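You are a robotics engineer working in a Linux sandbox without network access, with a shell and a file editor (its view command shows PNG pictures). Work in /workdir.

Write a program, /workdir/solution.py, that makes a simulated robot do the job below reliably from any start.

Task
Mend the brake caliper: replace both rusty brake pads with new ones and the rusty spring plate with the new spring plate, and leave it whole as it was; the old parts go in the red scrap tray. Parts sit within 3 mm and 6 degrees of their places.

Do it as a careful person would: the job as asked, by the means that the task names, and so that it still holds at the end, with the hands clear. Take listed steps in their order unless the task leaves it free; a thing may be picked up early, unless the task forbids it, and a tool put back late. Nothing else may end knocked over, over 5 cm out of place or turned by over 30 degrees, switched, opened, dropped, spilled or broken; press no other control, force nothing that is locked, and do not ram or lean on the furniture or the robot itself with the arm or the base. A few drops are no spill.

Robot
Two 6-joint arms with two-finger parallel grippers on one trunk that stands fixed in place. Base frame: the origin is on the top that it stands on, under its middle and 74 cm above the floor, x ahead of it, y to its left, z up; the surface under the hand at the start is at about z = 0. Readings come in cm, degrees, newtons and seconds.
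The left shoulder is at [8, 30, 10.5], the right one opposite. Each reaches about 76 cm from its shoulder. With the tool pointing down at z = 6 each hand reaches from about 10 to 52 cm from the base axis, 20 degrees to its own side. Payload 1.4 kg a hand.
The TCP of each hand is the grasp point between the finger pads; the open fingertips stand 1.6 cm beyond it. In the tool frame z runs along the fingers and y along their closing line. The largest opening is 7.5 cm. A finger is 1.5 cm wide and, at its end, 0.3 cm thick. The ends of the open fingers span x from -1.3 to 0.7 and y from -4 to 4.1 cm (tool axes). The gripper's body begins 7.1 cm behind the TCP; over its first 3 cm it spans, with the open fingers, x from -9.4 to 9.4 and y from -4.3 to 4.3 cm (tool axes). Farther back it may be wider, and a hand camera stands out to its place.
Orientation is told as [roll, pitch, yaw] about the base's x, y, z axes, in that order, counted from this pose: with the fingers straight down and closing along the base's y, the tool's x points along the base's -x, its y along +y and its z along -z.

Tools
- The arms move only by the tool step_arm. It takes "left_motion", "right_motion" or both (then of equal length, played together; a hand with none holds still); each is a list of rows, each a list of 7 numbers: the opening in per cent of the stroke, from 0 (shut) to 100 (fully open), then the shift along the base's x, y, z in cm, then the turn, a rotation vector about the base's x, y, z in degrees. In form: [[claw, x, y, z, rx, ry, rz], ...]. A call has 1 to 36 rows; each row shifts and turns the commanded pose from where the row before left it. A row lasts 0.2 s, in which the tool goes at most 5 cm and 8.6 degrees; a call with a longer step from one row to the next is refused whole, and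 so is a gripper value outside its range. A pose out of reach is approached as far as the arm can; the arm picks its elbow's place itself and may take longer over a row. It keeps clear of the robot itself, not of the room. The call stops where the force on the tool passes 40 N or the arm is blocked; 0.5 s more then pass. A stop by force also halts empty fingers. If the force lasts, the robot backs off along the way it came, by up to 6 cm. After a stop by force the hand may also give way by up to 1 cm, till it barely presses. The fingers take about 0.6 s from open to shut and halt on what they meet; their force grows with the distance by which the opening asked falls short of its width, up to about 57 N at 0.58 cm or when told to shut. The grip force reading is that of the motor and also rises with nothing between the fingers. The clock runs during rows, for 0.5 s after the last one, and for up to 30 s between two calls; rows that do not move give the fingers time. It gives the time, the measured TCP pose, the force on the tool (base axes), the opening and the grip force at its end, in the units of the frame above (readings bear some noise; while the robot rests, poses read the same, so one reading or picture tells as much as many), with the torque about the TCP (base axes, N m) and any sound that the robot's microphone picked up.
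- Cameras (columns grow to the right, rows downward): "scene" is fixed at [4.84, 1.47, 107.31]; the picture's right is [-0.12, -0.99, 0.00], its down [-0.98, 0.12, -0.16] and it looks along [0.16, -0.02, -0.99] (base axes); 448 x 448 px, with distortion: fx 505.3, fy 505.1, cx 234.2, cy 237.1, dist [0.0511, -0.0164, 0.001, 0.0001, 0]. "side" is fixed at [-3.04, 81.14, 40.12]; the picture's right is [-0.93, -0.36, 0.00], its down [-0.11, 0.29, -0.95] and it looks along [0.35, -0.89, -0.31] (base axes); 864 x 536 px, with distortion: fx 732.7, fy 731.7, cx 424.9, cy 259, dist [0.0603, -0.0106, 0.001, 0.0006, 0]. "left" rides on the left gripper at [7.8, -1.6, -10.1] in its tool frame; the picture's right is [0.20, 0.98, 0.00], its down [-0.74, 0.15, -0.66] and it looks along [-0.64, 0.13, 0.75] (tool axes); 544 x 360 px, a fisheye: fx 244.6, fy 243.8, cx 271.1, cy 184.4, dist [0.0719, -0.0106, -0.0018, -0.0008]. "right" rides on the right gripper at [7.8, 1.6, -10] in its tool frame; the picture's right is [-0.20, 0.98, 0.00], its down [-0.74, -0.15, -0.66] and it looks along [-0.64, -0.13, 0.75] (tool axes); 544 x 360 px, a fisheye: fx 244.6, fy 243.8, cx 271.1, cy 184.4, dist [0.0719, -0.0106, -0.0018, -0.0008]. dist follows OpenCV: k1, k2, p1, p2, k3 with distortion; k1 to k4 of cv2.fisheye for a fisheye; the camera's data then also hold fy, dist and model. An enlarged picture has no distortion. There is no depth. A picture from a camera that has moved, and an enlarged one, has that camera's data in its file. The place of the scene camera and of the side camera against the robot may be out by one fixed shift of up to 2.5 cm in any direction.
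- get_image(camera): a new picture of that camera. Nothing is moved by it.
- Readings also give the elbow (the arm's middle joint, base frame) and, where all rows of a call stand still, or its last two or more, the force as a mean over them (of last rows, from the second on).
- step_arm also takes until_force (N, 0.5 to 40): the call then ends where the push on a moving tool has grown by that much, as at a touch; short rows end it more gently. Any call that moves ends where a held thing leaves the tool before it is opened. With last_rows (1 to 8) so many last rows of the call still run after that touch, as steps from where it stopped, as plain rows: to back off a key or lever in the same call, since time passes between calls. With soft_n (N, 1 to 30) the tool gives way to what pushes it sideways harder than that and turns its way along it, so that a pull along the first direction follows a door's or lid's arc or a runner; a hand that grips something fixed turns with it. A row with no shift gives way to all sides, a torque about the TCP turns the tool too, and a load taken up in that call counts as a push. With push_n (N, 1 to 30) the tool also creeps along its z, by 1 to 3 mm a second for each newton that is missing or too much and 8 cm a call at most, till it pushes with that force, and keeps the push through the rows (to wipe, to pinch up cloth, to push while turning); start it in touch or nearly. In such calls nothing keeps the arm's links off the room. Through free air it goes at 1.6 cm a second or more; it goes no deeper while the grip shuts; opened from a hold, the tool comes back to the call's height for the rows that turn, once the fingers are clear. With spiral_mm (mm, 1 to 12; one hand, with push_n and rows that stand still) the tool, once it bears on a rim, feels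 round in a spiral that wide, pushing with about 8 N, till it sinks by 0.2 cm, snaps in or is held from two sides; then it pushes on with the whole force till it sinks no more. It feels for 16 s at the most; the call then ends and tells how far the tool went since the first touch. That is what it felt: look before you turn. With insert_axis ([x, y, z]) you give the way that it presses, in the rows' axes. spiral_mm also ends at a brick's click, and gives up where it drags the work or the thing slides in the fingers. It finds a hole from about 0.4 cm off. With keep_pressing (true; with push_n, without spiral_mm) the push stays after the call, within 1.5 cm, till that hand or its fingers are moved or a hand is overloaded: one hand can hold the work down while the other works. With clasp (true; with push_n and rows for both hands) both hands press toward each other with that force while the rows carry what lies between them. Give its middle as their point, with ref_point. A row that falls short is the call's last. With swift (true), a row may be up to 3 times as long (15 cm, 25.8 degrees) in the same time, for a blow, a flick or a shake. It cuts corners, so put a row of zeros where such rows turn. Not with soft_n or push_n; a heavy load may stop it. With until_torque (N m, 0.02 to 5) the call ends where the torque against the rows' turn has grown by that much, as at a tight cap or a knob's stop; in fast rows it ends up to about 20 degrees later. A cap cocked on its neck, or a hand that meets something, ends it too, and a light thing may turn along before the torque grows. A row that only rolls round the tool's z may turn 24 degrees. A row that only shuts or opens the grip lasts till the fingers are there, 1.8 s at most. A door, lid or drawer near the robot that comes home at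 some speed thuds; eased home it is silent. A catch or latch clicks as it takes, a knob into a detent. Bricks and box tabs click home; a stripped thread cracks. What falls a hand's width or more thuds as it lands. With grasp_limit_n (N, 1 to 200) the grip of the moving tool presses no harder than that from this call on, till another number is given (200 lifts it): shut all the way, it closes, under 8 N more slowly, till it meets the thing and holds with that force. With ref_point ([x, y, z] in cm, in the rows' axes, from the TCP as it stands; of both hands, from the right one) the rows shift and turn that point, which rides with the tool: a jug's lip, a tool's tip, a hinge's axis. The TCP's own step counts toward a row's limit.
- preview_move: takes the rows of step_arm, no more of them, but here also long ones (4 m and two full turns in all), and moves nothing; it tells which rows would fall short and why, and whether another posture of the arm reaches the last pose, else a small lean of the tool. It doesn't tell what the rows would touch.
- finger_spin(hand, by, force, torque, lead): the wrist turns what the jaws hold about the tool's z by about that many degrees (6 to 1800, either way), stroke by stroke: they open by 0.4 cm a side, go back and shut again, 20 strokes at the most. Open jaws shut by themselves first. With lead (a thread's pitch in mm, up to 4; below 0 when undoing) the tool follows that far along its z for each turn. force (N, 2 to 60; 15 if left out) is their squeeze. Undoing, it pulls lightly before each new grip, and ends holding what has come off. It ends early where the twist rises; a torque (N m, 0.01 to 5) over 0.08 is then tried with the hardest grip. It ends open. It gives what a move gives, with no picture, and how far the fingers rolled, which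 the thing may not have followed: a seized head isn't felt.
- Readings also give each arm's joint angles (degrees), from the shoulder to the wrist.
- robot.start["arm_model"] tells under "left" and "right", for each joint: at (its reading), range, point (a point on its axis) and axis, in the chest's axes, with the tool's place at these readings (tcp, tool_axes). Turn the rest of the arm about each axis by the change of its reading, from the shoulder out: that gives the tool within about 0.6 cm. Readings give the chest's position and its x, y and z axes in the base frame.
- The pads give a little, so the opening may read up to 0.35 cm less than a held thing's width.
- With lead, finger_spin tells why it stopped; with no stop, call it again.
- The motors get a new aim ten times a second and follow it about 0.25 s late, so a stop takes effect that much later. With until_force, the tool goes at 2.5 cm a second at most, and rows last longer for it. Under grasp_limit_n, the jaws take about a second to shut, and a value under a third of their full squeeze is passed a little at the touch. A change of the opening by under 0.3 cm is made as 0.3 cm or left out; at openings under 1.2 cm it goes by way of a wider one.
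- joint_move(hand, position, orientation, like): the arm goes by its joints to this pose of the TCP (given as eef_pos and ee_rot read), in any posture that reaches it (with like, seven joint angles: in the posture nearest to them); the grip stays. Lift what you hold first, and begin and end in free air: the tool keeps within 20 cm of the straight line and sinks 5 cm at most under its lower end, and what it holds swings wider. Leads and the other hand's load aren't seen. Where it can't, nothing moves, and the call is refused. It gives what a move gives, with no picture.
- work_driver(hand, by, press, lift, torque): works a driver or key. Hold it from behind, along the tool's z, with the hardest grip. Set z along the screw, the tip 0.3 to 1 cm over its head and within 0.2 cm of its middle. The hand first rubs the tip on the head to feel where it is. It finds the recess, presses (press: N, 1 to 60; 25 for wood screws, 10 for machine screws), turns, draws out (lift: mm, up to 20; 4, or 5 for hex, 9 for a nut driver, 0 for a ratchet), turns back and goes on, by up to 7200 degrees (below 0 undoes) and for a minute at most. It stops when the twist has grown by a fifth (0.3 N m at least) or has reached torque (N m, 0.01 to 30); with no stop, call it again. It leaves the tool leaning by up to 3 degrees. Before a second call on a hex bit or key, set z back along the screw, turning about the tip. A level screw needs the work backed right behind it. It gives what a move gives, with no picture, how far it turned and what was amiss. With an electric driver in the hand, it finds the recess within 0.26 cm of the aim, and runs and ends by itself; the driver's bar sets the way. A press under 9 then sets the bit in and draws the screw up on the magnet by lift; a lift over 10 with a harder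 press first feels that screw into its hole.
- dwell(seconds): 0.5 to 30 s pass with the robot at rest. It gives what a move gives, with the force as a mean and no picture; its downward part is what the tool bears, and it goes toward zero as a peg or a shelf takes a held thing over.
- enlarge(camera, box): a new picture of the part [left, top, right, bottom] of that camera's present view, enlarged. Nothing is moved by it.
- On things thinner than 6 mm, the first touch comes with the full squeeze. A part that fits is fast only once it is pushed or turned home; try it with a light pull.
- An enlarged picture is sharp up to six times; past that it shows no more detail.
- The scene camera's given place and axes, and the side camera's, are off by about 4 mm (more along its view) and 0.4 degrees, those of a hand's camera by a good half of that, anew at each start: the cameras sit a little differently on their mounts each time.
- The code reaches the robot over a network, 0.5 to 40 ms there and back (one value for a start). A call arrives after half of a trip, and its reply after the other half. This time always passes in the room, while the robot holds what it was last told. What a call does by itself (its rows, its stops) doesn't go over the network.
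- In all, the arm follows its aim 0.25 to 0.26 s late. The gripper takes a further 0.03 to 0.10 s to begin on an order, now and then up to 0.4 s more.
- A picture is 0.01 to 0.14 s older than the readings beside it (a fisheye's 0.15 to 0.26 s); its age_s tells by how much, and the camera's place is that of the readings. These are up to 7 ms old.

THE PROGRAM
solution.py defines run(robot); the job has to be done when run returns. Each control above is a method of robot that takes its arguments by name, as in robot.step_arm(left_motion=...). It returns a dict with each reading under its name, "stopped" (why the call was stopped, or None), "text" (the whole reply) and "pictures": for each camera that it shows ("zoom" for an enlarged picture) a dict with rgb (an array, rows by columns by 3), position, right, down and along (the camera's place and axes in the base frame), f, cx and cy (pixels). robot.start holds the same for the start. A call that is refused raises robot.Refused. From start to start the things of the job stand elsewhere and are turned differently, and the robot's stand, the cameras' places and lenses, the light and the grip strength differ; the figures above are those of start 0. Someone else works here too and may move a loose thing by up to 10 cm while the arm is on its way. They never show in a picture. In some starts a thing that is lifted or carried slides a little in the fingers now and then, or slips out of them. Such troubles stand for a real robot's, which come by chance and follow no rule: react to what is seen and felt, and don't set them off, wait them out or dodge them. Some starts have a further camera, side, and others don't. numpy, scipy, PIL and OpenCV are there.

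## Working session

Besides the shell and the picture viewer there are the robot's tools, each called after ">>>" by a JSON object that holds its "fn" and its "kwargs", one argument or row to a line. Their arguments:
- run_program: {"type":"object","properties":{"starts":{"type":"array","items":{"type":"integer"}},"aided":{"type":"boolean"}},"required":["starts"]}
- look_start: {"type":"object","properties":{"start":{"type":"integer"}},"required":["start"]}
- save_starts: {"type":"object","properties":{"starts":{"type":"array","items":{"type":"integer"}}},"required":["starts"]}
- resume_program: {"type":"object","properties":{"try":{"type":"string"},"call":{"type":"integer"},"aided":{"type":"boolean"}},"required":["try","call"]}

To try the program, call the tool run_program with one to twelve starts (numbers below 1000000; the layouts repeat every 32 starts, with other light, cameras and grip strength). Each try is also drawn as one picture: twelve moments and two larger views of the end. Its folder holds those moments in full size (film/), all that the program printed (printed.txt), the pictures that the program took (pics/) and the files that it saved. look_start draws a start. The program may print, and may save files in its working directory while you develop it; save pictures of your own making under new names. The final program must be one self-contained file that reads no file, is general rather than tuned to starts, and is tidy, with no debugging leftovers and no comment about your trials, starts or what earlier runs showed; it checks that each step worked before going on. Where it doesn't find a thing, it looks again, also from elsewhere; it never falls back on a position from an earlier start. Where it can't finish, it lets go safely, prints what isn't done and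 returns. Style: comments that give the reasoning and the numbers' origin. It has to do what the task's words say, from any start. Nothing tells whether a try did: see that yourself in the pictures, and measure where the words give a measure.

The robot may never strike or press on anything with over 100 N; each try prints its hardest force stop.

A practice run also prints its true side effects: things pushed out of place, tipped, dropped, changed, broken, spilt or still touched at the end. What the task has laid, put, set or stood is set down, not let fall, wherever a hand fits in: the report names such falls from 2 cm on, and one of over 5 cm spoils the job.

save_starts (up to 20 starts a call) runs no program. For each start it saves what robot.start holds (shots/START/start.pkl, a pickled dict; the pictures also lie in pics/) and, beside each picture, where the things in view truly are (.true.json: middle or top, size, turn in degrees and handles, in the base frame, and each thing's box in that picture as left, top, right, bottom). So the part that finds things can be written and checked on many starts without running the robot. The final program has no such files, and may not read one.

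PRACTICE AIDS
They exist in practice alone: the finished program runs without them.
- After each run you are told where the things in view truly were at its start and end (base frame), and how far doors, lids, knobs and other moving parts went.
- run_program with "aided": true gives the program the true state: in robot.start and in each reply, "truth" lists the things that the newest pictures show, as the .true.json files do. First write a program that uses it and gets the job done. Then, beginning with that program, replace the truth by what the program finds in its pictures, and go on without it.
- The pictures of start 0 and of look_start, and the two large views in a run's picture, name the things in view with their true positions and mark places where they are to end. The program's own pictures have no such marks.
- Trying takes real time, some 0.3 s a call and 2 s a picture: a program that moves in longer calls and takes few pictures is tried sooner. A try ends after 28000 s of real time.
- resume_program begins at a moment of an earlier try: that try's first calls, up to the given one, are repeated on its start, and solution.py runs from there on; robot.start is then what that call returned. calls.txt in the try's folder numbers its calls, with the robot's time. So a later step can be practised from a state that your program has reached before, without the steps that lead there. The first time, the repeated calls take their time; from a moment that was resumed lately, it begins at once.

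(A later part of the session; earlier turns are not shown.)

```bash
cd /workdir && cat src/a_geom.py src/b_cam.py src/c_shape.py src/d_parts.py
```

```text
import copy
import itertools

import cv2
import numpy as np
from scipy.spatial import ConvexHull
from scipy.spatial.distance import cdist
from scipy.spatial.transform import Rotation


# ---------------------------------------------------------------------------
# Poses (4 x 4 matrices; cm and degrees)
# ---------------------------------------------------------------------------

DOWN = np.diag([-1.0, 1.0, -1.0])  # the tool's axes at roll = pitch = yaw = 0


def rot(v):
    """The matrix of a rotation vector."""
    return cv2.Rodrigues(np.radians(np.asarray(v, float)))[0]


def rvec(R):
    """The rotation vector of a matrix."""
    return np.degrees(Rotation.from_matrix(R[:3, :3]).as_rotvec())


def pose(p=(0, 0, 0), R=None):
    T = np.eye(4)
    T[:3, 3] = p
    if R is not None:
        T[:3, :3] = R
    return T


def move(x=0.0, y=0.0, z=0.0):
    return pose((x, y, z))


def turn(x=0.0, y=0.0, z=0.0):
    return pose(R=rot((x, y, z)))


def flat(x, y, yaw, z=0.0):
    return pose((x, y, z), rot((0, 0, yaw)))


def inv(T):
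    return pose(-T[:3, :3].T @ T[:3, 3], T[:3, :3].T)


def apply(T, P):
    return np.asarray(P, float) @ T[:3, :3].T + T[:3, 3]


def yaw_of(T):
    return np.degrees(np.arctan2(T[1, 0] - T[0, 1], T[0, 0] + T[1, 1]))


def norm(v):
    return float(np.linalg.norm(v))


def unit(v):
    v = np.asarray(v, float)
    return v / (np.linalg.norm(v, axis=-1, keepdims=True) + 1e-12)


def square(M):
    """The rotation nearest to a matrix of rounded axes."""
    u, _, v = np.linalg.svd(np.asarray(M, float))
    return u @ v


def gap(A, B):
    """Shift and turn (in the frame that both are given in) from pose A to pose B."""
    return np.r_[B[:3, 3] - A[:3, 3], rvec(B[:3, :3] @ A[:3, :3].T)]


def nudge(T, d):
    """Pose T after the shift and turn d, the inverse of gap."""
    return pose(T[:3, 3] + d[:3], rot(d[3:]) @ T[:3, :3])


def twist(d):
    return pose(d[:3], rot(d[3:]))


def tilt_of(T):
    return np.degrees(np.arccos(np.clip(T[2, 2], -1, 1)))


# ---------------------------------------------------------------------------
# Pictures
# ---------------------------------------------------------------------------

class Picture:
    """A picture with its lens model; T is the camera's pose (x right, y down, z along)."""

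    def __init__(self, data):
        self.rgb = np.ascontiguousarray(data["rgb"][..., :3])
        self.h, self.w = self.rgb.shape[:2]
        self.T = pose(data["position"], square(np.array([data["right"], data["down"], data["along"]]).T))
        self.f = np.array([data["f"], data.get("fy", data["f"])], float)
        self.c = np.array([data["cx"], data["cy"]], float)
        self.model = data.get("model")
        self.k = np.array(data.get("dist", [0] * 5), float)
        self._features = {}

    def _fisheye(self, t):
        t2, k = np.minimum(t * t, 2.5), self.k
        return 1 + t2 * (k[0] + t2 * (k[1] + t2 * (k[2] + t2 * k[3])))

    def pixels(self, X):
        """Where points, given in the camera's frame, appear."""
        if self.model == "fisheye":
            r = np.hypot(X[..., 0], X[..., 1]) + 1e-9
            t = np.arctan2(r, X[..., 2])
            return X[..., :2] * (t * self._fisheye(t) / r)[..., None] * self.f + self.c
        u = X[..., :2] / np.maximum(X[..., 2:], 1e-3)
        if self.model:
            k, x, y = self.k, u[..., :1], u[..., 1:]
            r2 = np.minimum(x * x + y * y, 1.5)
            skew = np.concatenate([2 * k[2] * x * y + k[3] * (r2 + 2 * x * x),
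                                   k[2] * (r2 + 2 * y * y) + 2 * k[3] * x * y], -1)
            u = u * (1 + r2 * (k[0] + r2 * (k[1] + r2 * k[4]))) + np.clip(skew, -0.02, 0.02)
        return u * self.f + self.c

    def project(self, P):
        return self.pixels(apply(inv(self.T), P))

    def rays(self, uv):
        """The unit directions, in the camera's frame, in which pixels look."""
        d = (np.asarray(uv, float) - self.c) / self.f
        if self.model == "fisheye":
            r = np.linalg.norm(d, axis=-1, keepdims=True) + 1e-9
            t = r
            for _ in range(7):
                t = r / self._fisheye(t)
            return np.concatenate([d / r * np.sin(t), np.cos(t)], -1)
        u, one = d, np.ones_like(d[..., :1])
        for _ in range(5 if self.model else 0):
            u = u + d - (self.pixels(np.concatenate([u, one], -1)) - self.c) / self.f
        return unit(np.concatenate([u, one], -1))

    def on_level(self, uv, z):
        """Where the pixels' rays meet the level plane at height z."""
        d = self.rays(uv) @ self.T[:3, :3].T
        return self.T[:3, 3] + d * (z - self.T[2, 3]) / np.minimum(d[..., 2:], -1e-3)

    def inside(self, uv, border=3):
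        ok = (uv[..., 0] > border) & (uv[..., 0] < self.w - 1 - border)
        ok &= (uv[..., 1] > border) & (uv[..., 1] < self.h - 1 - border)
        if self.model == "fisheye":  # the image circle ends just inside the picture's width
            ok &= np.linalg.norm(uv - self.c, axis=-1) < 0.48 * self.w
        return ok

    def features(self, blur):
        """Lightness, yellowness and redness; the last two hardly change with the light."""
        if blur not in self._features:
            rgb = cv2.GaussianBlur(self.rgb.astype(np.float32), (0, 0), blur)
            self._features[blur] = tint(rgb)
        return self._features[blur]


def tint(rgb):
    r, g, b = rgb[..., 0], rgb[..., 1], rgb[..., 2]
    mean = (r + g + b) / 3 + 20  # the 20 keeps the grain of dark parts down
    return np.stack([np.log(mean), (0.5 * (r + g) - b) / mean, (r - g) / mean], -1).astype(np.float32)


def sample(image, uv):
    """Bilinear lookup at an array (n, m, 2) of pixels."""
    uv = np.asarray(uv, np.float32)
    return cv2.remap(image, uv[..., 0], uv[..., 1], cv2.INTER_LINEAR, borderMode=cv2.BORDER_REPLICATE)


# ---------------------------------------------------------------------------
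# Shapes: unions of convex solids
# ---------------------------------------------------------------------------

# The materials and their typical colours; GREY is the bench and the robot.
GREY, YELLOW, NAVY, BLUE, RUST, BLACK, STEEL, WOOD, RED = range(9)
TINTS = tint(np.array([(120, 120, 120), (180, 130, 25), (50, 70, 115), (25, 85, 190), (125, 72, 52),
                       (30, 30, 30), (180, 180, 180), (205, 165, 110), (170, 45, 45)], np.float32))


class Shape:
    def __init__(self, solids):
        planes, first, ends, sides, material, corners = [], [], [], [], [], []
        for stuff, points in solids:
            hull = ConvexHull(points)
            eq = hull.equations
            same = (np.abs(eq[:, None] - eq[None]).max(-1) < 1e-5).argmax(1)
            kept, face = np.unique(same, return_inverse=True)
            for i, simplex in enumerate(hull.simplices):
                for k, j in enumerate(hull.neighbors[i]):
                    if i < j and face[i] != face[j]:
                        ends.append(np.delete(simplex, k) + len(corners))
                        sides.append((face[i] + len(planes), face[j] + len(planes)))
            first.append(len(planes))
            planes.extend(eq[kept])
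            material.extend([stuff] * len(kept))
            corners.extend(points)
        self.planes, self.first = np.array(planes, np.float32), np.array(first)
        self.ends, self.sides = np.array(ends, int).reshape(-1, 2), np.array(sides, int).reshape(-1, 2)
        self.material, self.corners = np.array(material), np.array(corners, float)
        self.solid = np.repeat(np.arange(len(first)), np.diff(np.r_[first, len(planes)]))
        self.low, self.high = self.corners.min(0), self.corners.max(0)
        self.middle = (self.low + self.high) / 2
        self.radius = np.linalg.norm(self.corners - self.middle, axis=1).max()

    def outline(self, spacing):
        """Points along all edges, one to a cube of that size; they stand for the shape in clearance tests."""
        a, b = self.corners[self.ends[:, 0]], self.corners[self.ends[:, 1]]
        lines = [np.linspace(p, q, int(2 * norm(q - p) / spacing) + 2) for p, q in zip(a, b)]
        P = np.vstack([self.corners, *lines])
        return P[np.unique(np.floor(P / spacing), axis=0, return_index=True)[1]]

    def cast(self, origin, dirs):
        """Distance to the first hit (inf for none) and the plane hit, for rays in the shape's frame."""
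        depth, plane = np.full(len(dirs), np.inf), np.zeros(len(dirs), int)
        to = self.middle - origin
        along = dirs @ to
        near = np.flatnonzero((to @ to - along ** 2 < self.radius ** 2) & (along > -self.radius))
        height = (self.planes[:, :3] @ origin + self.planes[:, 3]).astype(np.float32)
        for i in range(0, len(near), 2000):
            part = near[i:i + 2000]
            rate = self.planes[:, :3] @ dirs[part].T.astype(np.float32)
            rate[np.abs(rate) < 1e-7] = 1e-7
            t = -height[:, None] / rate
            into = np.where(rate < 0, t, -np.inf)
            enter = np.maximum.reduceat(into, self.first)
            leave = np.minimum.reduceat(np.where(rate > 0, t, np.inf), self.first)
            enter[(enter > leave) | (enter < 0)] = np.inf
            solid = enter.argmin(0)
            depth[part] = enter.min(0)
            plane[part] = np.where(self.solid[:, None] == solid, into, -np.inf).argmax(0)
        return depth, plane

    def distance(self, P):
        """A lower bound of the points' distance from the shape; negative inside it."""
        height = self.planes[:, :3] @ P.T + self.planes[:, 3:]
        return np.maximum.reduceat(height, self.first).min(0)


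def block(stuff, x, y, z):
    return [(stuff, np.array([(a, b, c) for a in x for b in y for c in z], float))]


def plate(stuff, x, profile):
    """A convex profile of (y, z) points, drawn out along x."""
    return [(stuff, np.array([(a, b, c) for a in x for b, c in profile], float))]


def bevelled(stuff, x, y, z, bevel):
    """A block with its upper edges cut off."""
    top = block(stuff, (x[0] + bevel, x[1] - bevel), (y[0] + bevel, y[1] - bevel), z[1:])[0][1]
    return [(stuff, np.vstack([block(stuff, x, y, (z[0], z[1] - bevel))[0][1], top]))]


def turned(stuff, rings, y, z, n=20):
    """A body of revolution about a line along x; rings are (x, radius)."""
    a = np.arange(n) * 2 * np.pi / n
    return [(stuff, np.vstack([np.c_[np.full(n, x), y + r * np.cos(a), z + r * np.sin(a)] for x, r in rings]))]


def mirrored(solids, *axes):
    for axis in axes:
        flip = np.where(np.arange(3) == axis, -1, 1)
        solids = solids + [(stuff, points * flip) for stuff, points in solids]
    return solids


def placed(solids, T):
    return [(stuff, apply(T, points)) for stuff, points in solids]


# ---------------------------------------------------------------------------
# The things of the job. Their sizes were measured in close-up pictures.
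# The caliper's frame has its origin on the bench under its middle, x along the
# pins toward their heads, y along the pads and z up.
# ---------------------------------------------------------------------------

WALL_IN, WALL_OUT, WALL_TOP = 2.63, 4.0, 9.4  # the two walls that carry the pins
WINDOW, BRIDGE_TOP = 5.08, 9.0                # the bridges join the walls at y = +-WINDOW
DISC_TOP = 6.6
PAD_HEIGHT, PAD_PLATE, PAD_TAB = 8.8, 0.5, 2.4
HANDLE_HEIGHT, HANDLE_WIDTH = 3.4, 1.6        # the bow on the spring plate
SHAFT, HEAD, HEAD_RADIUS = 8.5, 2.2, 0.63     # a pin
TRAY_FLOOR, TRAY_RIM, TRAY_INSIDE = 0.4, 3.5, (10.2, 11.2)

# Where the parts sit in the caliper, and the new pads in their holder.
PAD_SEATS = [turn(z=a) @ move(2.57, 0, 2.8) for a in (0, 180)]
SPRING_SEAT = move(z=7.2)
PIN_SEATS = [move(WALL_OUT, y, 8.48) for y in (-3.8, 3.8)]
HOLDER_SEATS = [turn(z=a) @ move(3.56, 0, 0.4) for a in (0, 180)]


def caliper_solids():
    x = (WALL_IN, WALL_OUT)
    quarter = plate(YELLOW, x, [(2.9, 1), (5.2, 1), (7.2, 4), (7.2, 8.4), (6.2, WALL_TOP), (3.3, WALL_TOP), (2.9, 9)])
    quarter += plate(YELLOW, x, [(1.8, 1), (2.9, 1), (2.9, 6.3), (1.8, 4.8)])
    quarter += turned(YELLOW, [(WALL_OUT, 2.0), (5.45, 2.0), (6.1, 1.6)], 3.9, 4.1)
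    quarter += turned(BLACK, [(WALL_OUT, 0.68), (4.45, 0.68)], 6.3, 6.6, 6)
    quarter += block(YELLOW, (1.08, WALL_IN), (WINDOW, 6.4), (1, 6.8))
    bridge = plate(YELLOW, (-WALL_IN, WALL_IN), [(WINDOW, 6.8), (7.2, 6.8), (7.2, 8.4), (6.6, BRIDGE_TOP),
                                                 (WINDOW + 0.3, BRIDGE_TOP), (WINDOW, BRIDGE_TOP - 0.3)])
    return (bevelled(NAVY, (-8.5, 8.5), (-8.8, 8.8), (0, 1), 0.2) + mirrored(quarter, 0, 1) + mirrored(bridge, 1)
            + mirrored(block(YELLOW, x, (-1.8, 1.8), (1, 4.8)), 0) + block(GREY, (-1, 1), (-8, 8), (1, DISC_TOP)))


def pad_solids(stuff):
    """The origin is at the foot of the plate's back; the lining faces -x."""
    x, top = (-PAD_PLATE, 0), PAD_HEIGHT
    half = plate(stuff, x, [(1.2, 5.2), (1.8, 5.2), (1.2, 6)])
    half += plate(stuff, x, [(2.8, 5.2), (4.8, 5.2), (4.8, 6.2), (4.4, 6.6), (3.2, 6.6), (2.8, 6.2)])
    tab = plate(stuff, x, [(-1.2, 5.2), (1.2, 5.2), (1.2, top - 0.5), (0.7, top), (-0.7, top), (-1.2, top - 0.5)])
    return (block(stuff, x, (-5, 5), (0, 5.2)) + tab + mirrored(half, 1)
            + bevelled(BLACK, (-1.5, -PAD_PLATE), (-4.7, 4.7), (0, 4.4), 0.13))


def spring_solids(stuff):
    """The origin is under the handle; the wings, which the pins hold down, lie along y."""
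    half = block(stuff, (-1.95, 1.95), (0.78, 1.6), (0, 0.14))
    half += plate(stuff, (-0.9, 0.9), [(1.6, 0), (1.46, 0.14), (2.0, 0.88), (2.05, 0.74)])
    half += block(stuff, (-0.9, 0.9), (2.0, 4.9), (0.74, 0.88))
    half += block(stuff, (-0.9, 0.9), (0.66, HANDLE_WIDTH / 2), (0, HANDLE_HEIGHT))
    return block(stuff, (-0.9, 0.9), (-0.66, 0.66), (HANDLE_HEIGHT - 0.14, HANDLE_HEIGHT)) + mirrored(half, 1)


def pin_solids():
    """The origin is on the axis where the head begins; the shaft points along -x."""
    return (turned(BLACK, [(0, HEAD_RADIUS), (HEAD, HEAD_RADIUS)], 0, 0)
            + turned(STEEL, [(0, 0.24), (0.45 - SHAFT, 0.24), (-SHAFT, 0.04)], 0, 0))


def holder_solids():
    y = (-5.6, 5.6)
    return (block(WOOD, (-5, 5), y, (0, 0.4)) + block(WOOD, (-1.95, 1.95), y, (0.4, 2.35))
            + mirrored(block(WOOD, (3.7, 5), y, (0.4, 2.35)), 0))


def tray_solids():
    (a, b), z = TRAY_INSIDE, (0, TRAY_RIM)
    return (block(RED, (-a, a), (-b, b), (0, TRAY_FLOOR)) + mirrored(block(RED, (a, 11), (-12, 12), z), 0)
            + mirrored(block(RED, (-a, a), (b, 12), z), 1))


def finger_solids():
    """In the tool's frame, shut: a blade that flares away from the camera. Rows are z, x from, x to, thickness."""
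    cuts = [(1.6, -0.45, 0.7, 0.25), (0.3, -1.55, 0.8, 0.5), (-3.8, -5, 1.15, 2.2), (-5.3, -9.2, 1.5, 2.3)]
    rings = [[(x, y, z) for x in (x0, x1) for y in (0, thick)] for z, x0, x1, thick in cuts]
    return [(GREY, np.array(a + b, float)) for a, b in zip(rings, rings[1:])]


def palm_solids():
    """The rest of the hand: rail, housing, motor and the camera on its bracket."""
    return (block(GREY, (-9.4, 1.9), (-5.5, 5.5), (-7.1, -5.2)) + block(GREY, (-9.4, 1.9), (-4.3, 4.3), (-10.1, -7.1))
            + block(GREY, (-8, -0.4), (-3.8, 3.8), (-19, -10.1)))


CALIPER, HOLDER, TRAY, PIN = map(Shape, (caliper_solids(), holder_solids(), tray_solids(), pin_solids()))
OLD_PAD, NEW_PAD = Shape(pad_solids(RUST)), Shape(pad_solids(BLUE))
OLD_SPRING, NEW_SPRING = Shape(spring_solids(RUST)), Shape(spring_solids(STEEL))
FINGERS = [Shape(mirrored(finger_solids(), 1)[k:k + 3]) for k in (0, 3)]
PALM = Shape(palm_solids())
CAMERA = Shape(block(GREY, (0, 9.6), (-2.9, 2.9), (-13, -9.8)))
```

```bash
cd /workdir && cat src/e_track.py src/f_chain.py src/g_arm.py
```

```text
# ---------------------------------------------------------------------------
# Fitting shapes to pictures by their edges
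# ---------------------------------------------------------------------------

def cast(things, dirs):
    """Depth, material and normal of what rays meet; things are (shape, pose in the camera's frame)."""
    depth, stuff, normal = np.full(len(dirs), np.inf), np.full(len(dirs), GREY), np.zeros((len(dirs), 3))
    for shape, T in things:
        d, plane = shape.cast(inv(T)[:3, 3], dirs @ T[:3, :3])
        hit = d < depth
        depth[hit], stuff[hit] = d[hit], shape.material[plane[hit]]
        normal[hit] = shape.planes[plane[hit], :3] @ T[:3, :3].T
    return depth, stuff, normal


class Edges:
    """Points along those edges of a shape that a picture should show."""

    def __init__(self, pic, shape, T, others=(), count=500):
        eye = inv(T)[:3, 3]
        facing = (shape.planes[:, :3] @ eye + shape.planes[:, 3] > 0)[shape.sides]
        normals = shape.planes[shape.sides, :3]
        sharp = (normals[:, 0] * normals[:, 1]).sum(1) < 0.88
        ends = shape.ends[(facing[:, 0] != facing[:, 1]) | (facing.all(1) & sharp)]
        # Cut the edges finely, then thin the pieces in view out to an even spacing in the picture.
        a, b = shape.corners[ends[:, 0]], shape.corners[ends[:, 1]]
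        length = np.linalg.norm(b - a, axis=1)
        away = max(norm(eye - shape.middle) - 0.5 * shape.radius, 6.0)
        pieces = np.ceil(length / max(3 * away / pic.f[0], 0.04)).astype(int)
        edge = np.repeat(np.arange(len(ends)), pieces)
        share = (np.arange(len(edge)) - np.repeat(np.cumsum(pieces) - pieces, pieces) + 0.5) / pieces[edge]
        step = (b - a)[edge]
        P = a[edge] + step * share[:, None]
        X = apply(T, P)
        uv = pic.pixels(X)
        tangent = pic.pixels(apply(T, P + step / pieces[edge, None])) - uv
        size = np.linalg.norm(tangent, axis=1) * (pic.inside(uv, 5) & (X[:, 2] > 1))
        spacing = max(size.sum() / (2.2 * count), 2.5)
        keep = np.flatnonzero(np.diff(np.floor(np.r_[0, np.cumsum(size)] / spacing)) > 0)
        P, X, uv, across = P[keep], X[keep], uv[keep], unit(tangent[keep, ::-1] * (1, -1))
        # An edge shows where nothing hides it and the two sides of it differ.
        things, far = [(shape, T), *others], np.linalg.norm(X, axis=1)
        side = max(0.6, 0.02 * pic.f[0] / away)
        d0, s0, n0 = cast(things, pic.rays(uv - side * across))
        d1, s1, n1 = cast(things, pic.rays(uv + side * across))
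        near = np.minimum(d0, d1)
        jump = np.maximum(d0, d1) > near + 0.5
        shows = (np.abs(near - far) < 0.1 + 5 * side * far / pic.f[0])
        shows &= jump | (s0 != s1) | ((n0 * n1).sum(1) < 0.88)
        self.P, self.uv, self.across = P[shows], uv[shows], across[shows]
        self.before, self.after = s0[shows], s1[shows]
        self.change = TINTS[self.after] - TINTS[self.before]
        self.spacing = spacing

    def strength(self, slope):
        """How well slopes (point, place, feature) across the edges suit the materials beside them."""
        hue = self.change[:, 1:]
        coloured = np.linalg.norm(hue, axis=1) > 0.25
        along = (slope[..., 1:] * unit(hue)[:, None].astype(np.float32)).sum(-1)
        light = np.abs(slope[..., 0])
        # Between colours, the hue must change the right way; elsewhere any change counts.
        by_hue = np.maximum(along + 0.25 * light, 0)
        by_light = np.sqrt(light ** 2 + 0.3 * (slope[..., 1:] ** 2).sum(-1))
        return np.where(coloured[:, None], by_hue, 0.8 * by_light)

    def candidates(self, pic, reach, blur):
        """The offsets (pixels) and weights of the likely edges across each point."""
        step = max(0.5, blur / 2)
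        at = np.arange(-np.ceil(reach / step) - 2, np.ceil(reach / step) + 3) * step
        line = self.uv[:, None] + at[None, :, None] * self.across[:, None]
        aside = (self.across[:, ::-1] * (1, -1) * min(0.33 * self.spacing, 3))[:, None]
        image = pic.features(blur)
        profile = sum(sample(image, line + k * aside) for k in (-1, 0, 1)) / 3
        s = self.strength((profile[:, 2:] - profile[:, :-2]) * (1.25 * (blur + 0.5) / step))
        left, mid, right = s[:, :-2], s[:, 1:-1], s[:, 2:]
        peak = (mid > left) & (mid >= right) & pic.inside(line[:, 2:-2], 1)
        offset = at[2:-2] + step * 0.5 * (left - right) / np.minimum(left - 2 * mid + right, -1e-9)
        weight = np.where(peak, mid ** 2 / (mid ** 2 + 0.12 ** 2), 0)
        best = np.argsort(-weight, axis=1)[:, :6]
        return np.take_along_axis(np.where(peak, offset, 0), best, 1), np.take_along_axis(weight, best, 1)

    def rates(self, pic, T):
        """Pixels by which each edge goes across itself per unit of the six shifts and turns of pose T."""
        base = pic.pixels(apply(T, self.P))
        moved = [pic.pixels(apply(T @ twist(d), self.P)) - base for d in np.eye(6) * 0.01]
        return np.stack([(m * self.across).sum(1) for m in moved], 1) / 0.01

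    def best_shift(self, pic, reach, blur):
        """The shift in the picture that lays the most edges on seen ones."""
        image, across = pic.features(blur), self.across.astype(np.float32)
        gx, gy = (cv2.Sobel(image, cv2.CV_32F, k, 1 - k) * (0.31 * (blur + 0.5)) for k in (1, 0))
        a = np.arange(-np.ceil(reach / blur), np.ceil(reach / blur) + 1) * blur
        shifts = np.stack(np.meshgrid(a, a), -1).reshape(-1, 2)
        uv = self.uv[:, None] + shifts
        s = self.strength(sample(gx, uv) * across[:, :1, None] + sample(gy, uv) * across[:, 1:, None]) ** 2
        score = (s / (s + 0.15 ** 2) * pic.inside(uv)).mean(0)
        return shifts[score.argmax()], score.max()


def doubt(sizes, about=np.eye(4)):
    """The covariance of a pose whose shifts and turns have these doubts in the frame 'about' of its own."""
    R, A = about[:3, :3], np.zeros((6, 6))
    A[:3, :3] = A[3:, 3:] = R
    A[:3, 3:] = np.radians(np.cross(about[:3, 3], R.T).T)
    return A @ np.diag(np.square(sizes)) @ A.T


class Fit:
    """A shape's pose T, as fitted to a picture from a guess.

    slack: how far off (cm) the guess may be. prior: the covariance of the guess in the shape's own
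    six shifts and turns. others: (shape, pose) of what may hide it or lie behind it.
    score is the share of its edges that the picture shows; spread the covariance of the pose.
    """

    def __init__(self, pic, shape, guess, others, slack, prior):
        self.T, self.score, self.count, self.spread = guess, 0.0, 0, prior
        first = T = inv(pic.T) @ guess
        others = [(s, inv(pic.T) @ M) for s, M in others]
        scale = pic.f[0] / norm(apply(T, shape.middle))
        finest = max(1.0, 0.025 * scale)  # the models are true to about 0.025 cm
        width, stiffness = max(0.5 * slack * scale, finest), np.linalg.inv(self.spread)
        if width > 4 * finest:
            edges, blur = Edges(pic, shape, T, others, 300), max(1.5, width / 8)
            if len(edges.P) < 12:
                return
            shift, _ = edges.best_shift(pic, 2 * width, blur)
            middle = edges.P.mean(0)
            rate = (pic.pixels(apply(T, middle + 0.01 * np.eye(3))) - pic.pixels(apply(T, middle))).T / 0.01
            gain = self.spread[:3, :3] @ rate.T
            T = T @ pose(gain @ np.linalg.solve(rate @ gain + np.eye(2), shift))
            width = max(3 * blur, 2 * finest)
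        for w in np.geomspace(width, finest, 2 + int(2 * np.log(width / finest))):
            edges = Edges(pic, shape, T, others, 800)
            if len(edges.P) < 12:
                return
            offset, weight = edges.candidates(pic, 2.5 * w, round(max(0.7, w / 3), 1))
            J, x, strayed = edges.rates(pic, T), np.zeros(6), gap(np.eye(4), inv(first) @ T)
            for k in range(6):
                like = weight * np.exp(-0.5 * ((offset - (J @ x)[:, None]) / (w * (1 - 0.07 * k))) ** 2)
                total = like.sum(1)
                seen = (like * offset).sum(1) / (total + 1e-9)
                belief = total / (total + 0.15) / (10 * w * w)  # some ten neighbours err together
                H = J.T @ (J * belief[:, None]) + stiffness
                x = np.linalg.solve(H, J.T @ (belief * seen) - stiffness @ strayed)
            T = T @ twist(x)
        self.T, self.score, self.count, self.spread = pic.T @ T, like.max(1).mean(), len(J), np.linalg.inv(H)


# ---------------------------------------------------------------------------
# An arm's geometry
# ---------------------------------------------------------------------------

JOINTS = [0, 1, 3, 4, 5, 6]  # the third of the seven readings is no joint


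def read_pose(reply, side):
    R = Rotation.from_euler("xyz", reply[side + "_ee_rot"], degrees=True).as_matrix()
    return pose(reply[side + "_eef_pos"], R @ DOWN)


def tool(p, yaw, lean=0.0, roll=0.0):
    """A tool pose: the hand camera looks along 'yaw', and the fingers lean that way."""
    return pose(p, rot((0, 0, yaw)) @ rot((0, -lean, 0)) @ rot((roll, 0, 0)) @ DOWN)


class Chain:
    def __init__(self, start, side):
        model, chest = start["arm_model"][side], pose(start["chest position"], square(np.array(start["chest axes"]).T))
        self.home = np.array(model["at"])[JOINTS]
        self.low, self.high = np.array(model["range"])[JOINTS].T
        self.points = apply(chest, np.array(model["point"])[JOINTS])
        self.axes = unit(np.array(model["axis"])[JOINTS]) @ chest[:3, :3].T
        self.rest = chest @ pose(model["tcp"], square(np.array(model["tool_axes"]).T))
        self.base = self.points[0]

    def mounted(self, M, zero):
        """The same arm on a mount that is off by M, with joints that read less than they are by 'zero'."""
        other = copy.copy(self)
        other.points, other.axes, other.rest = apply(M, self.points), self.axes @ M[:3, :3].T, M @ self.rest
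        other.low, other.high = self.low + zero, self.high + zero
        return other

    def walk(self, q):
        """The tool's pose, and each joint's point and axis, at joint angles q."""
        R, p, points, axes = np.eye(3), np.zeros(3), [], []
        for point, axis, angle in zip(self.points, self.axes, q - self.home):
            points.append(R @ point + p)
            axes.append(R @ axis)
            R = R @ rot(axis * angle)
            p = points[-1] - R @ point
        return pose(p, R) @ self.rest, np.array(points), np.array(axes)

    def forward(self, q):
        return self.walk(q)[0]

    def margin(self, q):
        return np.minimum(q - self.low, self.high - q).min()

    def solve(self, T, q=None):
        """Joint angles for pose T, and their least distance from a limit (very low if out of reach)."""
        if q is None:
            q = self.home.copy()
            to, was = T[:3, 3] - 24 * T[:3, 2] - self.base, self.rest[:3, 3] - self.base
            q[0] += np.degrees(np.arctan2(to[1], to[0]) - np.arctan2(was[1], was[0])) * self.axes[0, 2]
        q = np.array(q, float)
        for _ in range(30):
            F, points, axes = self.walk(q)
            d = gap(F, T)
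            miss = np.r_[d[:3], 20 * np.radians(d[3:])]  # a radian counts as the hand's length
            if norm(miss) < 0.005:
                q -= 360 * np.round((q - (self.low + self.high) / 2) / 360)
                return q, self.margin(q)
            J = np.vstack([np.cross(axes, F[:3, 3] - points).T, 20 * axes.T])
            step = np.degrees(np.linalg.solve(J.T @ J + 0.3 * np.eye(6), J.T @ miss))
            q += step * min(1, 30 / np.abs(step).max())
        return q, -90.0


# ---------------------------------------------------------------------------
# The working arm: its calibration and its moves
# ---------------------------------------------------------------------------

class Trouble(Exception):
    """A step did not go as meant."""


STROKE = 7.5
# Degrees by which friction keeps each joint behind its aim; the aim leads by as much.
LAG = np.array([0.09, 0.19, 0.17, 0.6, 0.6, 0.63])
# Degrees by which the play in its gear keeps each link behind its motor.
PLAY = np.array([0.13, 0.03, 0.02, 0.01, 0.06, 0.05])
# Degrees per N m by which each motor stays behind its aim, and by which each link stays behind its motor.
YIELD = 1 / np.array([5.3, 5.3, 5.3, 0.24, 0.24, 0.24])
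FLEX = np.array([0.07, 0.07, 0.07, 0.26, 0.3, 0.3])
# The unknowns of the calibration, and their doubt before the first picture: the joints' zeros,
# the give of the outer four per N m of weight, the arm's mount, the camera's mount, and the
# x, y and yaw of the caliper, which is bolted down and so serves as the yardstick.
ZERO, GIVE, MOUNT, EYE, MARK = slice(0, 6), slice(6, 10), slice(10, 16), slice(16, 22), slice(22, 25)
DOUBT = np.array([1.5, 1.5, 1.5, 2.5, 2.5, 2.5, 0.15, 0.25, 0.3, 0.3, 0.7, 0.7, 0.7, 1, 1, 0.5,
                  0.2, 0.25, 0.3, 0.22, 0.22, 0.22, 5, 5, 10])


class Arm:
    """Poses and joint angles given to and by this class are the true ones, not the readings."""

    def __init__(self, robot, side):
        self.robot, self.side = robot, side
        self.chain, self.real = Chain(robot.start, side), Chain(robot.start, side)
        self.error, self.doubt = np.zeros(25), np.diag(DOUBT ** 2)
        self.error[GIVE] = 0.1, 0.4, 0.5, 0.8
        self.drift, self.effort, self.heading = np.zeros(6), np.zeros(6), np.zeros(6)
        self.burden, self.opening, self.rested = (0.0, np.zeros(3)), STROKE, True
        self.take(robot.start)
        self.aim = read_pose(robot.start, side)
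        self.lens = Picture(robot.start["pictures"][side])
        self.eye = inv(self.aim) @ self.lens.T

    def locate(self, read):
        self.reading = self.chain.solve(read, self.reading)[0]
        self.q = self.reading + self.bend(self.reading, self.error)
        self.T = self.real.forward(self.q)

    def take(self, reply):
        self.reading = np.array(reply[self.side + "_joint angles"])[JOINTS]
        self.locate(read_pose(reply, self.side))
        self.width = reply[self.side + "_finger_gap"]
        self.force = np.array(reply[self.side + "_ft_force"])
        self.text = reply["text"]

    # -- calibration

    def torque(self, q):
        """What the motors exert beyond the arm's own weight; burden is a held thing's weight and its middle."""
        T, points, axes = self.chain.walk(q)
        return self.effort + np.cross(axes, apply(T, self.burden[1]) - points)[:, 2] * self.burden[0] / 100

    def bend(self, q, error):
        """True less read joint angles."""
        T, points, axes = self.chain.walk(q)
        # Rough middles and masses (kg) of the forearm, the two wrist motors and the hand.
        middles = np.array([(points[2] + points[3]) / 2, points[3], points[4], T[:3, 3] - 11 * T[:3, 2]])
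        weights = np.outer([0.9, 0.4, 0.35, 0.8], (0, 0, -0.1))
        load = [axes[j] @ np.cross(middles[j - 2:] - points[j], weights[j - 2:]).sum(0) for j in range(2, 6)]
        return error[ZERO] + np.r_[0, 0, error[GIVE] * load] - FLEX * self.torque(q) - PLAY * self.heading

    def camera(self, error):
        q = self.reading + self.bend(self.reading, error)
        return twist(error[MOUNT]) @ self.chain.forward(q) @ self.eye @ twist(error[EYE])

    def learn(self, pic, fit, is_mark):
        """A Kalman step from a fit of the caliper, or of a thing that stands level on the bench."""
        seen = inv(pic.T) @ fit.T
        level = flat(*fit.T[:2, 3], yaw_of(fit.T))

        def miss(error):
            return gap(np.eye(4), inv(flat(*error[MARK]) if is_mark else level) @ self.camera(error) @ seen)

        # The model is not exact, so what was learnt in other postures counts for a little less.
        self.doubt[ZERO, ZERO] += np.diag(np.square(0.1 * LAG))
        r = miss(self.error)
        J = np.stack([miss(self.error + 0.01 * d) - r for d in np.eye(25)], 1) / 0.01
        # Play in the joints leaves about 0.04 cm and 0.15 degrees unexplained.
        noise = fit.spread + np.diag(np.square([0.04] * 3 + [0.15] * 3))
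        if not is_mark:
            noise += np.diag([1e4, 1e4, 0, 0, 0, 1e4])
        weight = np.linalg.inv(J @ self.doubt @ J.T + noise)
        if r @ weight @ r > 60:  # far beyond chance for six numbers: a wrong fit
            return False
        gain = self.doubt @ J.T @ weight
        self.error, self.doubt = self.error - gain @ r, self.doubt - gain @ J @ self.doubt
        self.real = self.chain.mounted(twist(self.error[MOUNT]), self.error[ZERO])
        self.locate(self.chain.forward(self.reading))
        pic.T = self.camera(self.error)
        fit.T = pic.T @ seen
        return True

    def picture(self, points=None):
        """The hand camera's picture; given points, only the part of it around them, enlarged."""
        if not self.rested:  # the soft joints creep on, and a picture is a quarter of a second old
            self.take(self.robot.dwell(seconds=0.7))
            self.rested = True
        box = None if points is None else self.frame(points)
        if box:
            reply = self.robot.enlarge(camera=self.side, box=box)
        else:
            reply = self.robot.get_image(camera=self.side)
        pic = Picture(reply["pictures"]["zoom" if box else self.side])
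        self.locate(pic.T @ inv(self.eye))
        pic.T = self.camera(self.error)
        return pic

    def frame(self, points):
        uv = self.lens.pixels(apply(inv(self.camera(self.error)), points))
        size = np.array([self.lens.w, self.lens.h])
        low, high = np.clip(uv.min(0), 0, size), np.clip(uv.max(0), 0, size)
        side = np.clip((high - low).max() + 20, 100, 300)  # beyond six times, enlarging shows no more
        corner = np.clip((low + high - side) / 2, 0, size - side)
        return [int(v) for v in (*corner, *(corner + side))]

    # -- moves

    def send(self, steps):
        rows = [[100 * self.opening / STROKE, *map(float, d)] for d in steps]
        for i in range(0, len(rows), 36):
            reply = self.robot.step_arm(**{self.side + "_motion": rows[i:i + 36]})
            self.take(reply)
            self.rested = False
            if reply["stopped"]:
                self.aim, self.effort = read_pose(reply, self.side), np.zeros(6)
                self.locate(self.aim)
                raise Trouble(f"the move was stopped: {reply['stopped']}")

    def jaws(self, opening):
        self.opening = opening
        self.send([np.zeros(6)])

    def play(self, path, rest=0, effort=np.zeros(6)):
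        """Go through joint angles, a row each, and rest for some rows; effort is torque to exert besides."""
        steps, last, travel, self.effort = [], self.q, np.zeros(6), effort
        for q in path:
            travel = np.clip(travel + q - last, -0.4, 0.4)
            self.heading = np.clip(self.heading + (q - last) / 0.15, -1, 1)
            lead = LAG * np.tanh(travel / 0.2) + self.drift + YIELD * self.torque(q)
            aim = self.chain.forward(q - self.bend(q, self.error) + lead)
            d = gap(self.aim, aim)
            n = int(max(norm(d[:3]) / 4.9, norm(d[3:]) / 8.5)) + 1
            steps += [d / n] * n
            self.aim, last = aim, q
        self.send(steps + [np.zeros(6)] * rest)

    def sail(self, path, rest=0):
        """Play a path through free air; its miss at the end is partly lasting, and is allowed for from then on."""
        self.play(path, rest)
        if norm(gap(self.real.forward(path[-1]), self.T)[:3]) > 1.5:  # more than friction and sag explain
            raise Trouble("something is in the way")
        self.drift = np.clip(self.drift + 0.35 * (path[-1] - self.q), -1, 1)

    def bear(self, R, force, point):
        """Exert a pure force at a point of the tool, from where it is, while holding its axes at R.

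        The wrist is so soft that a plain lead of the aim would tip the hand by a degree a newton.
        """
        at = apply(self.T, point)
        q = self.angles(pose(at - R @ point, R))
        _, points, axes = self.real.walk(q)
        self.play([q], rest=1, effort=np.cross(axes, at - points) @ force / 100)

    def angles(self, T, near=None):
        q, margin = self.real.solve(T, self.q if near is None else near)
        if margin < 0.5:
            raise Trouble("a pose is out of reach")
        return q

    def glide(self, *goals, pace=1.0, rest=0):
        """Straight lines through poses, at about 'pace' cm a row."""
        path, last = [self.q], self.T
        for goal in goals:
            d = gap(last, goal)
            n = int(max(norm(d[:3]), norm(d[3:]) / 3) / pace) + 1
            for k in range(1, n + 1):
                path.append(self.angles(nudge(last, d * k / n), path[-1]))
            last = goal
        self.sail(path[1:], rest)

    def travel(self, corners, pace):
        """Straight lines in joint space, starting and ending gently."""
        corners = np.array([self.q, *corners])
        length = np.r_[0, np.cumsum(np.abs(np.diff(corners, axis=0) * (1.3, 1.3, 1, 1, 1, 0.6)).max(1) + 1e-6)]
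        n = int(length[-1] / pace) + 3
        at = np.cumsum(np.minimum(np.minimum(np.arange(1, n + 1), np.arange(n, 0, -1)), 3))
        self.sail(np.stack([np.interp(at / at[-1] * length[-1], length, c) for c in corners.T], 1), rest=1)

    def settle(self, goal, tolerance=0.1, point=(0, 0, 0)):
        """In free air, go to a pose, and correct until a point that rides with the tool is where it should be."""
        for _ in range(5):
            self.glide(goal)
            if norm(apply(goal, point) - apply(self.T, point)) < tolerance and norm(gap(goal, self.T)[3:]) < 0.7:
                break

    def push(self, start, shift, step, give):
        """Go from a pose along a line, a step a call; stop where the tool stays behind by more than 'give'."""
        n = int(np.ceil(norm(shift) / step))
        for k in range(1, n + 1):
            goal = pose(np.multiply(shift, k / n)) @ start
            self.play([self.angles(goal)])
            if gap(self.T, goal)[:3] @ unit(shift) > give:
                return False
        return True

    def drive(self, R, point, way, length, force):
        """Move a point of the tool along 'way' against a tight fit, with a force that grows until it yields.

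        It ends after 'length', at a snap or at the most force that the soft wrist can lead by, and
        tells how far the point has gone.
        """
        start, gone = apply(self.T, point), 0.0
        for _ in range(40):
            self.bear(R, force * way, point)
            step = (apply(self.T, point) - start) @ way - gone
            gone += step
            if gone > length or force > 27 or "snap" in self.text or "pop" in self.text:
                break
            force = max(1.0, force + (2 if step < 0.08 else 2.5 * (0.45 - step)))
        return gone, force
```

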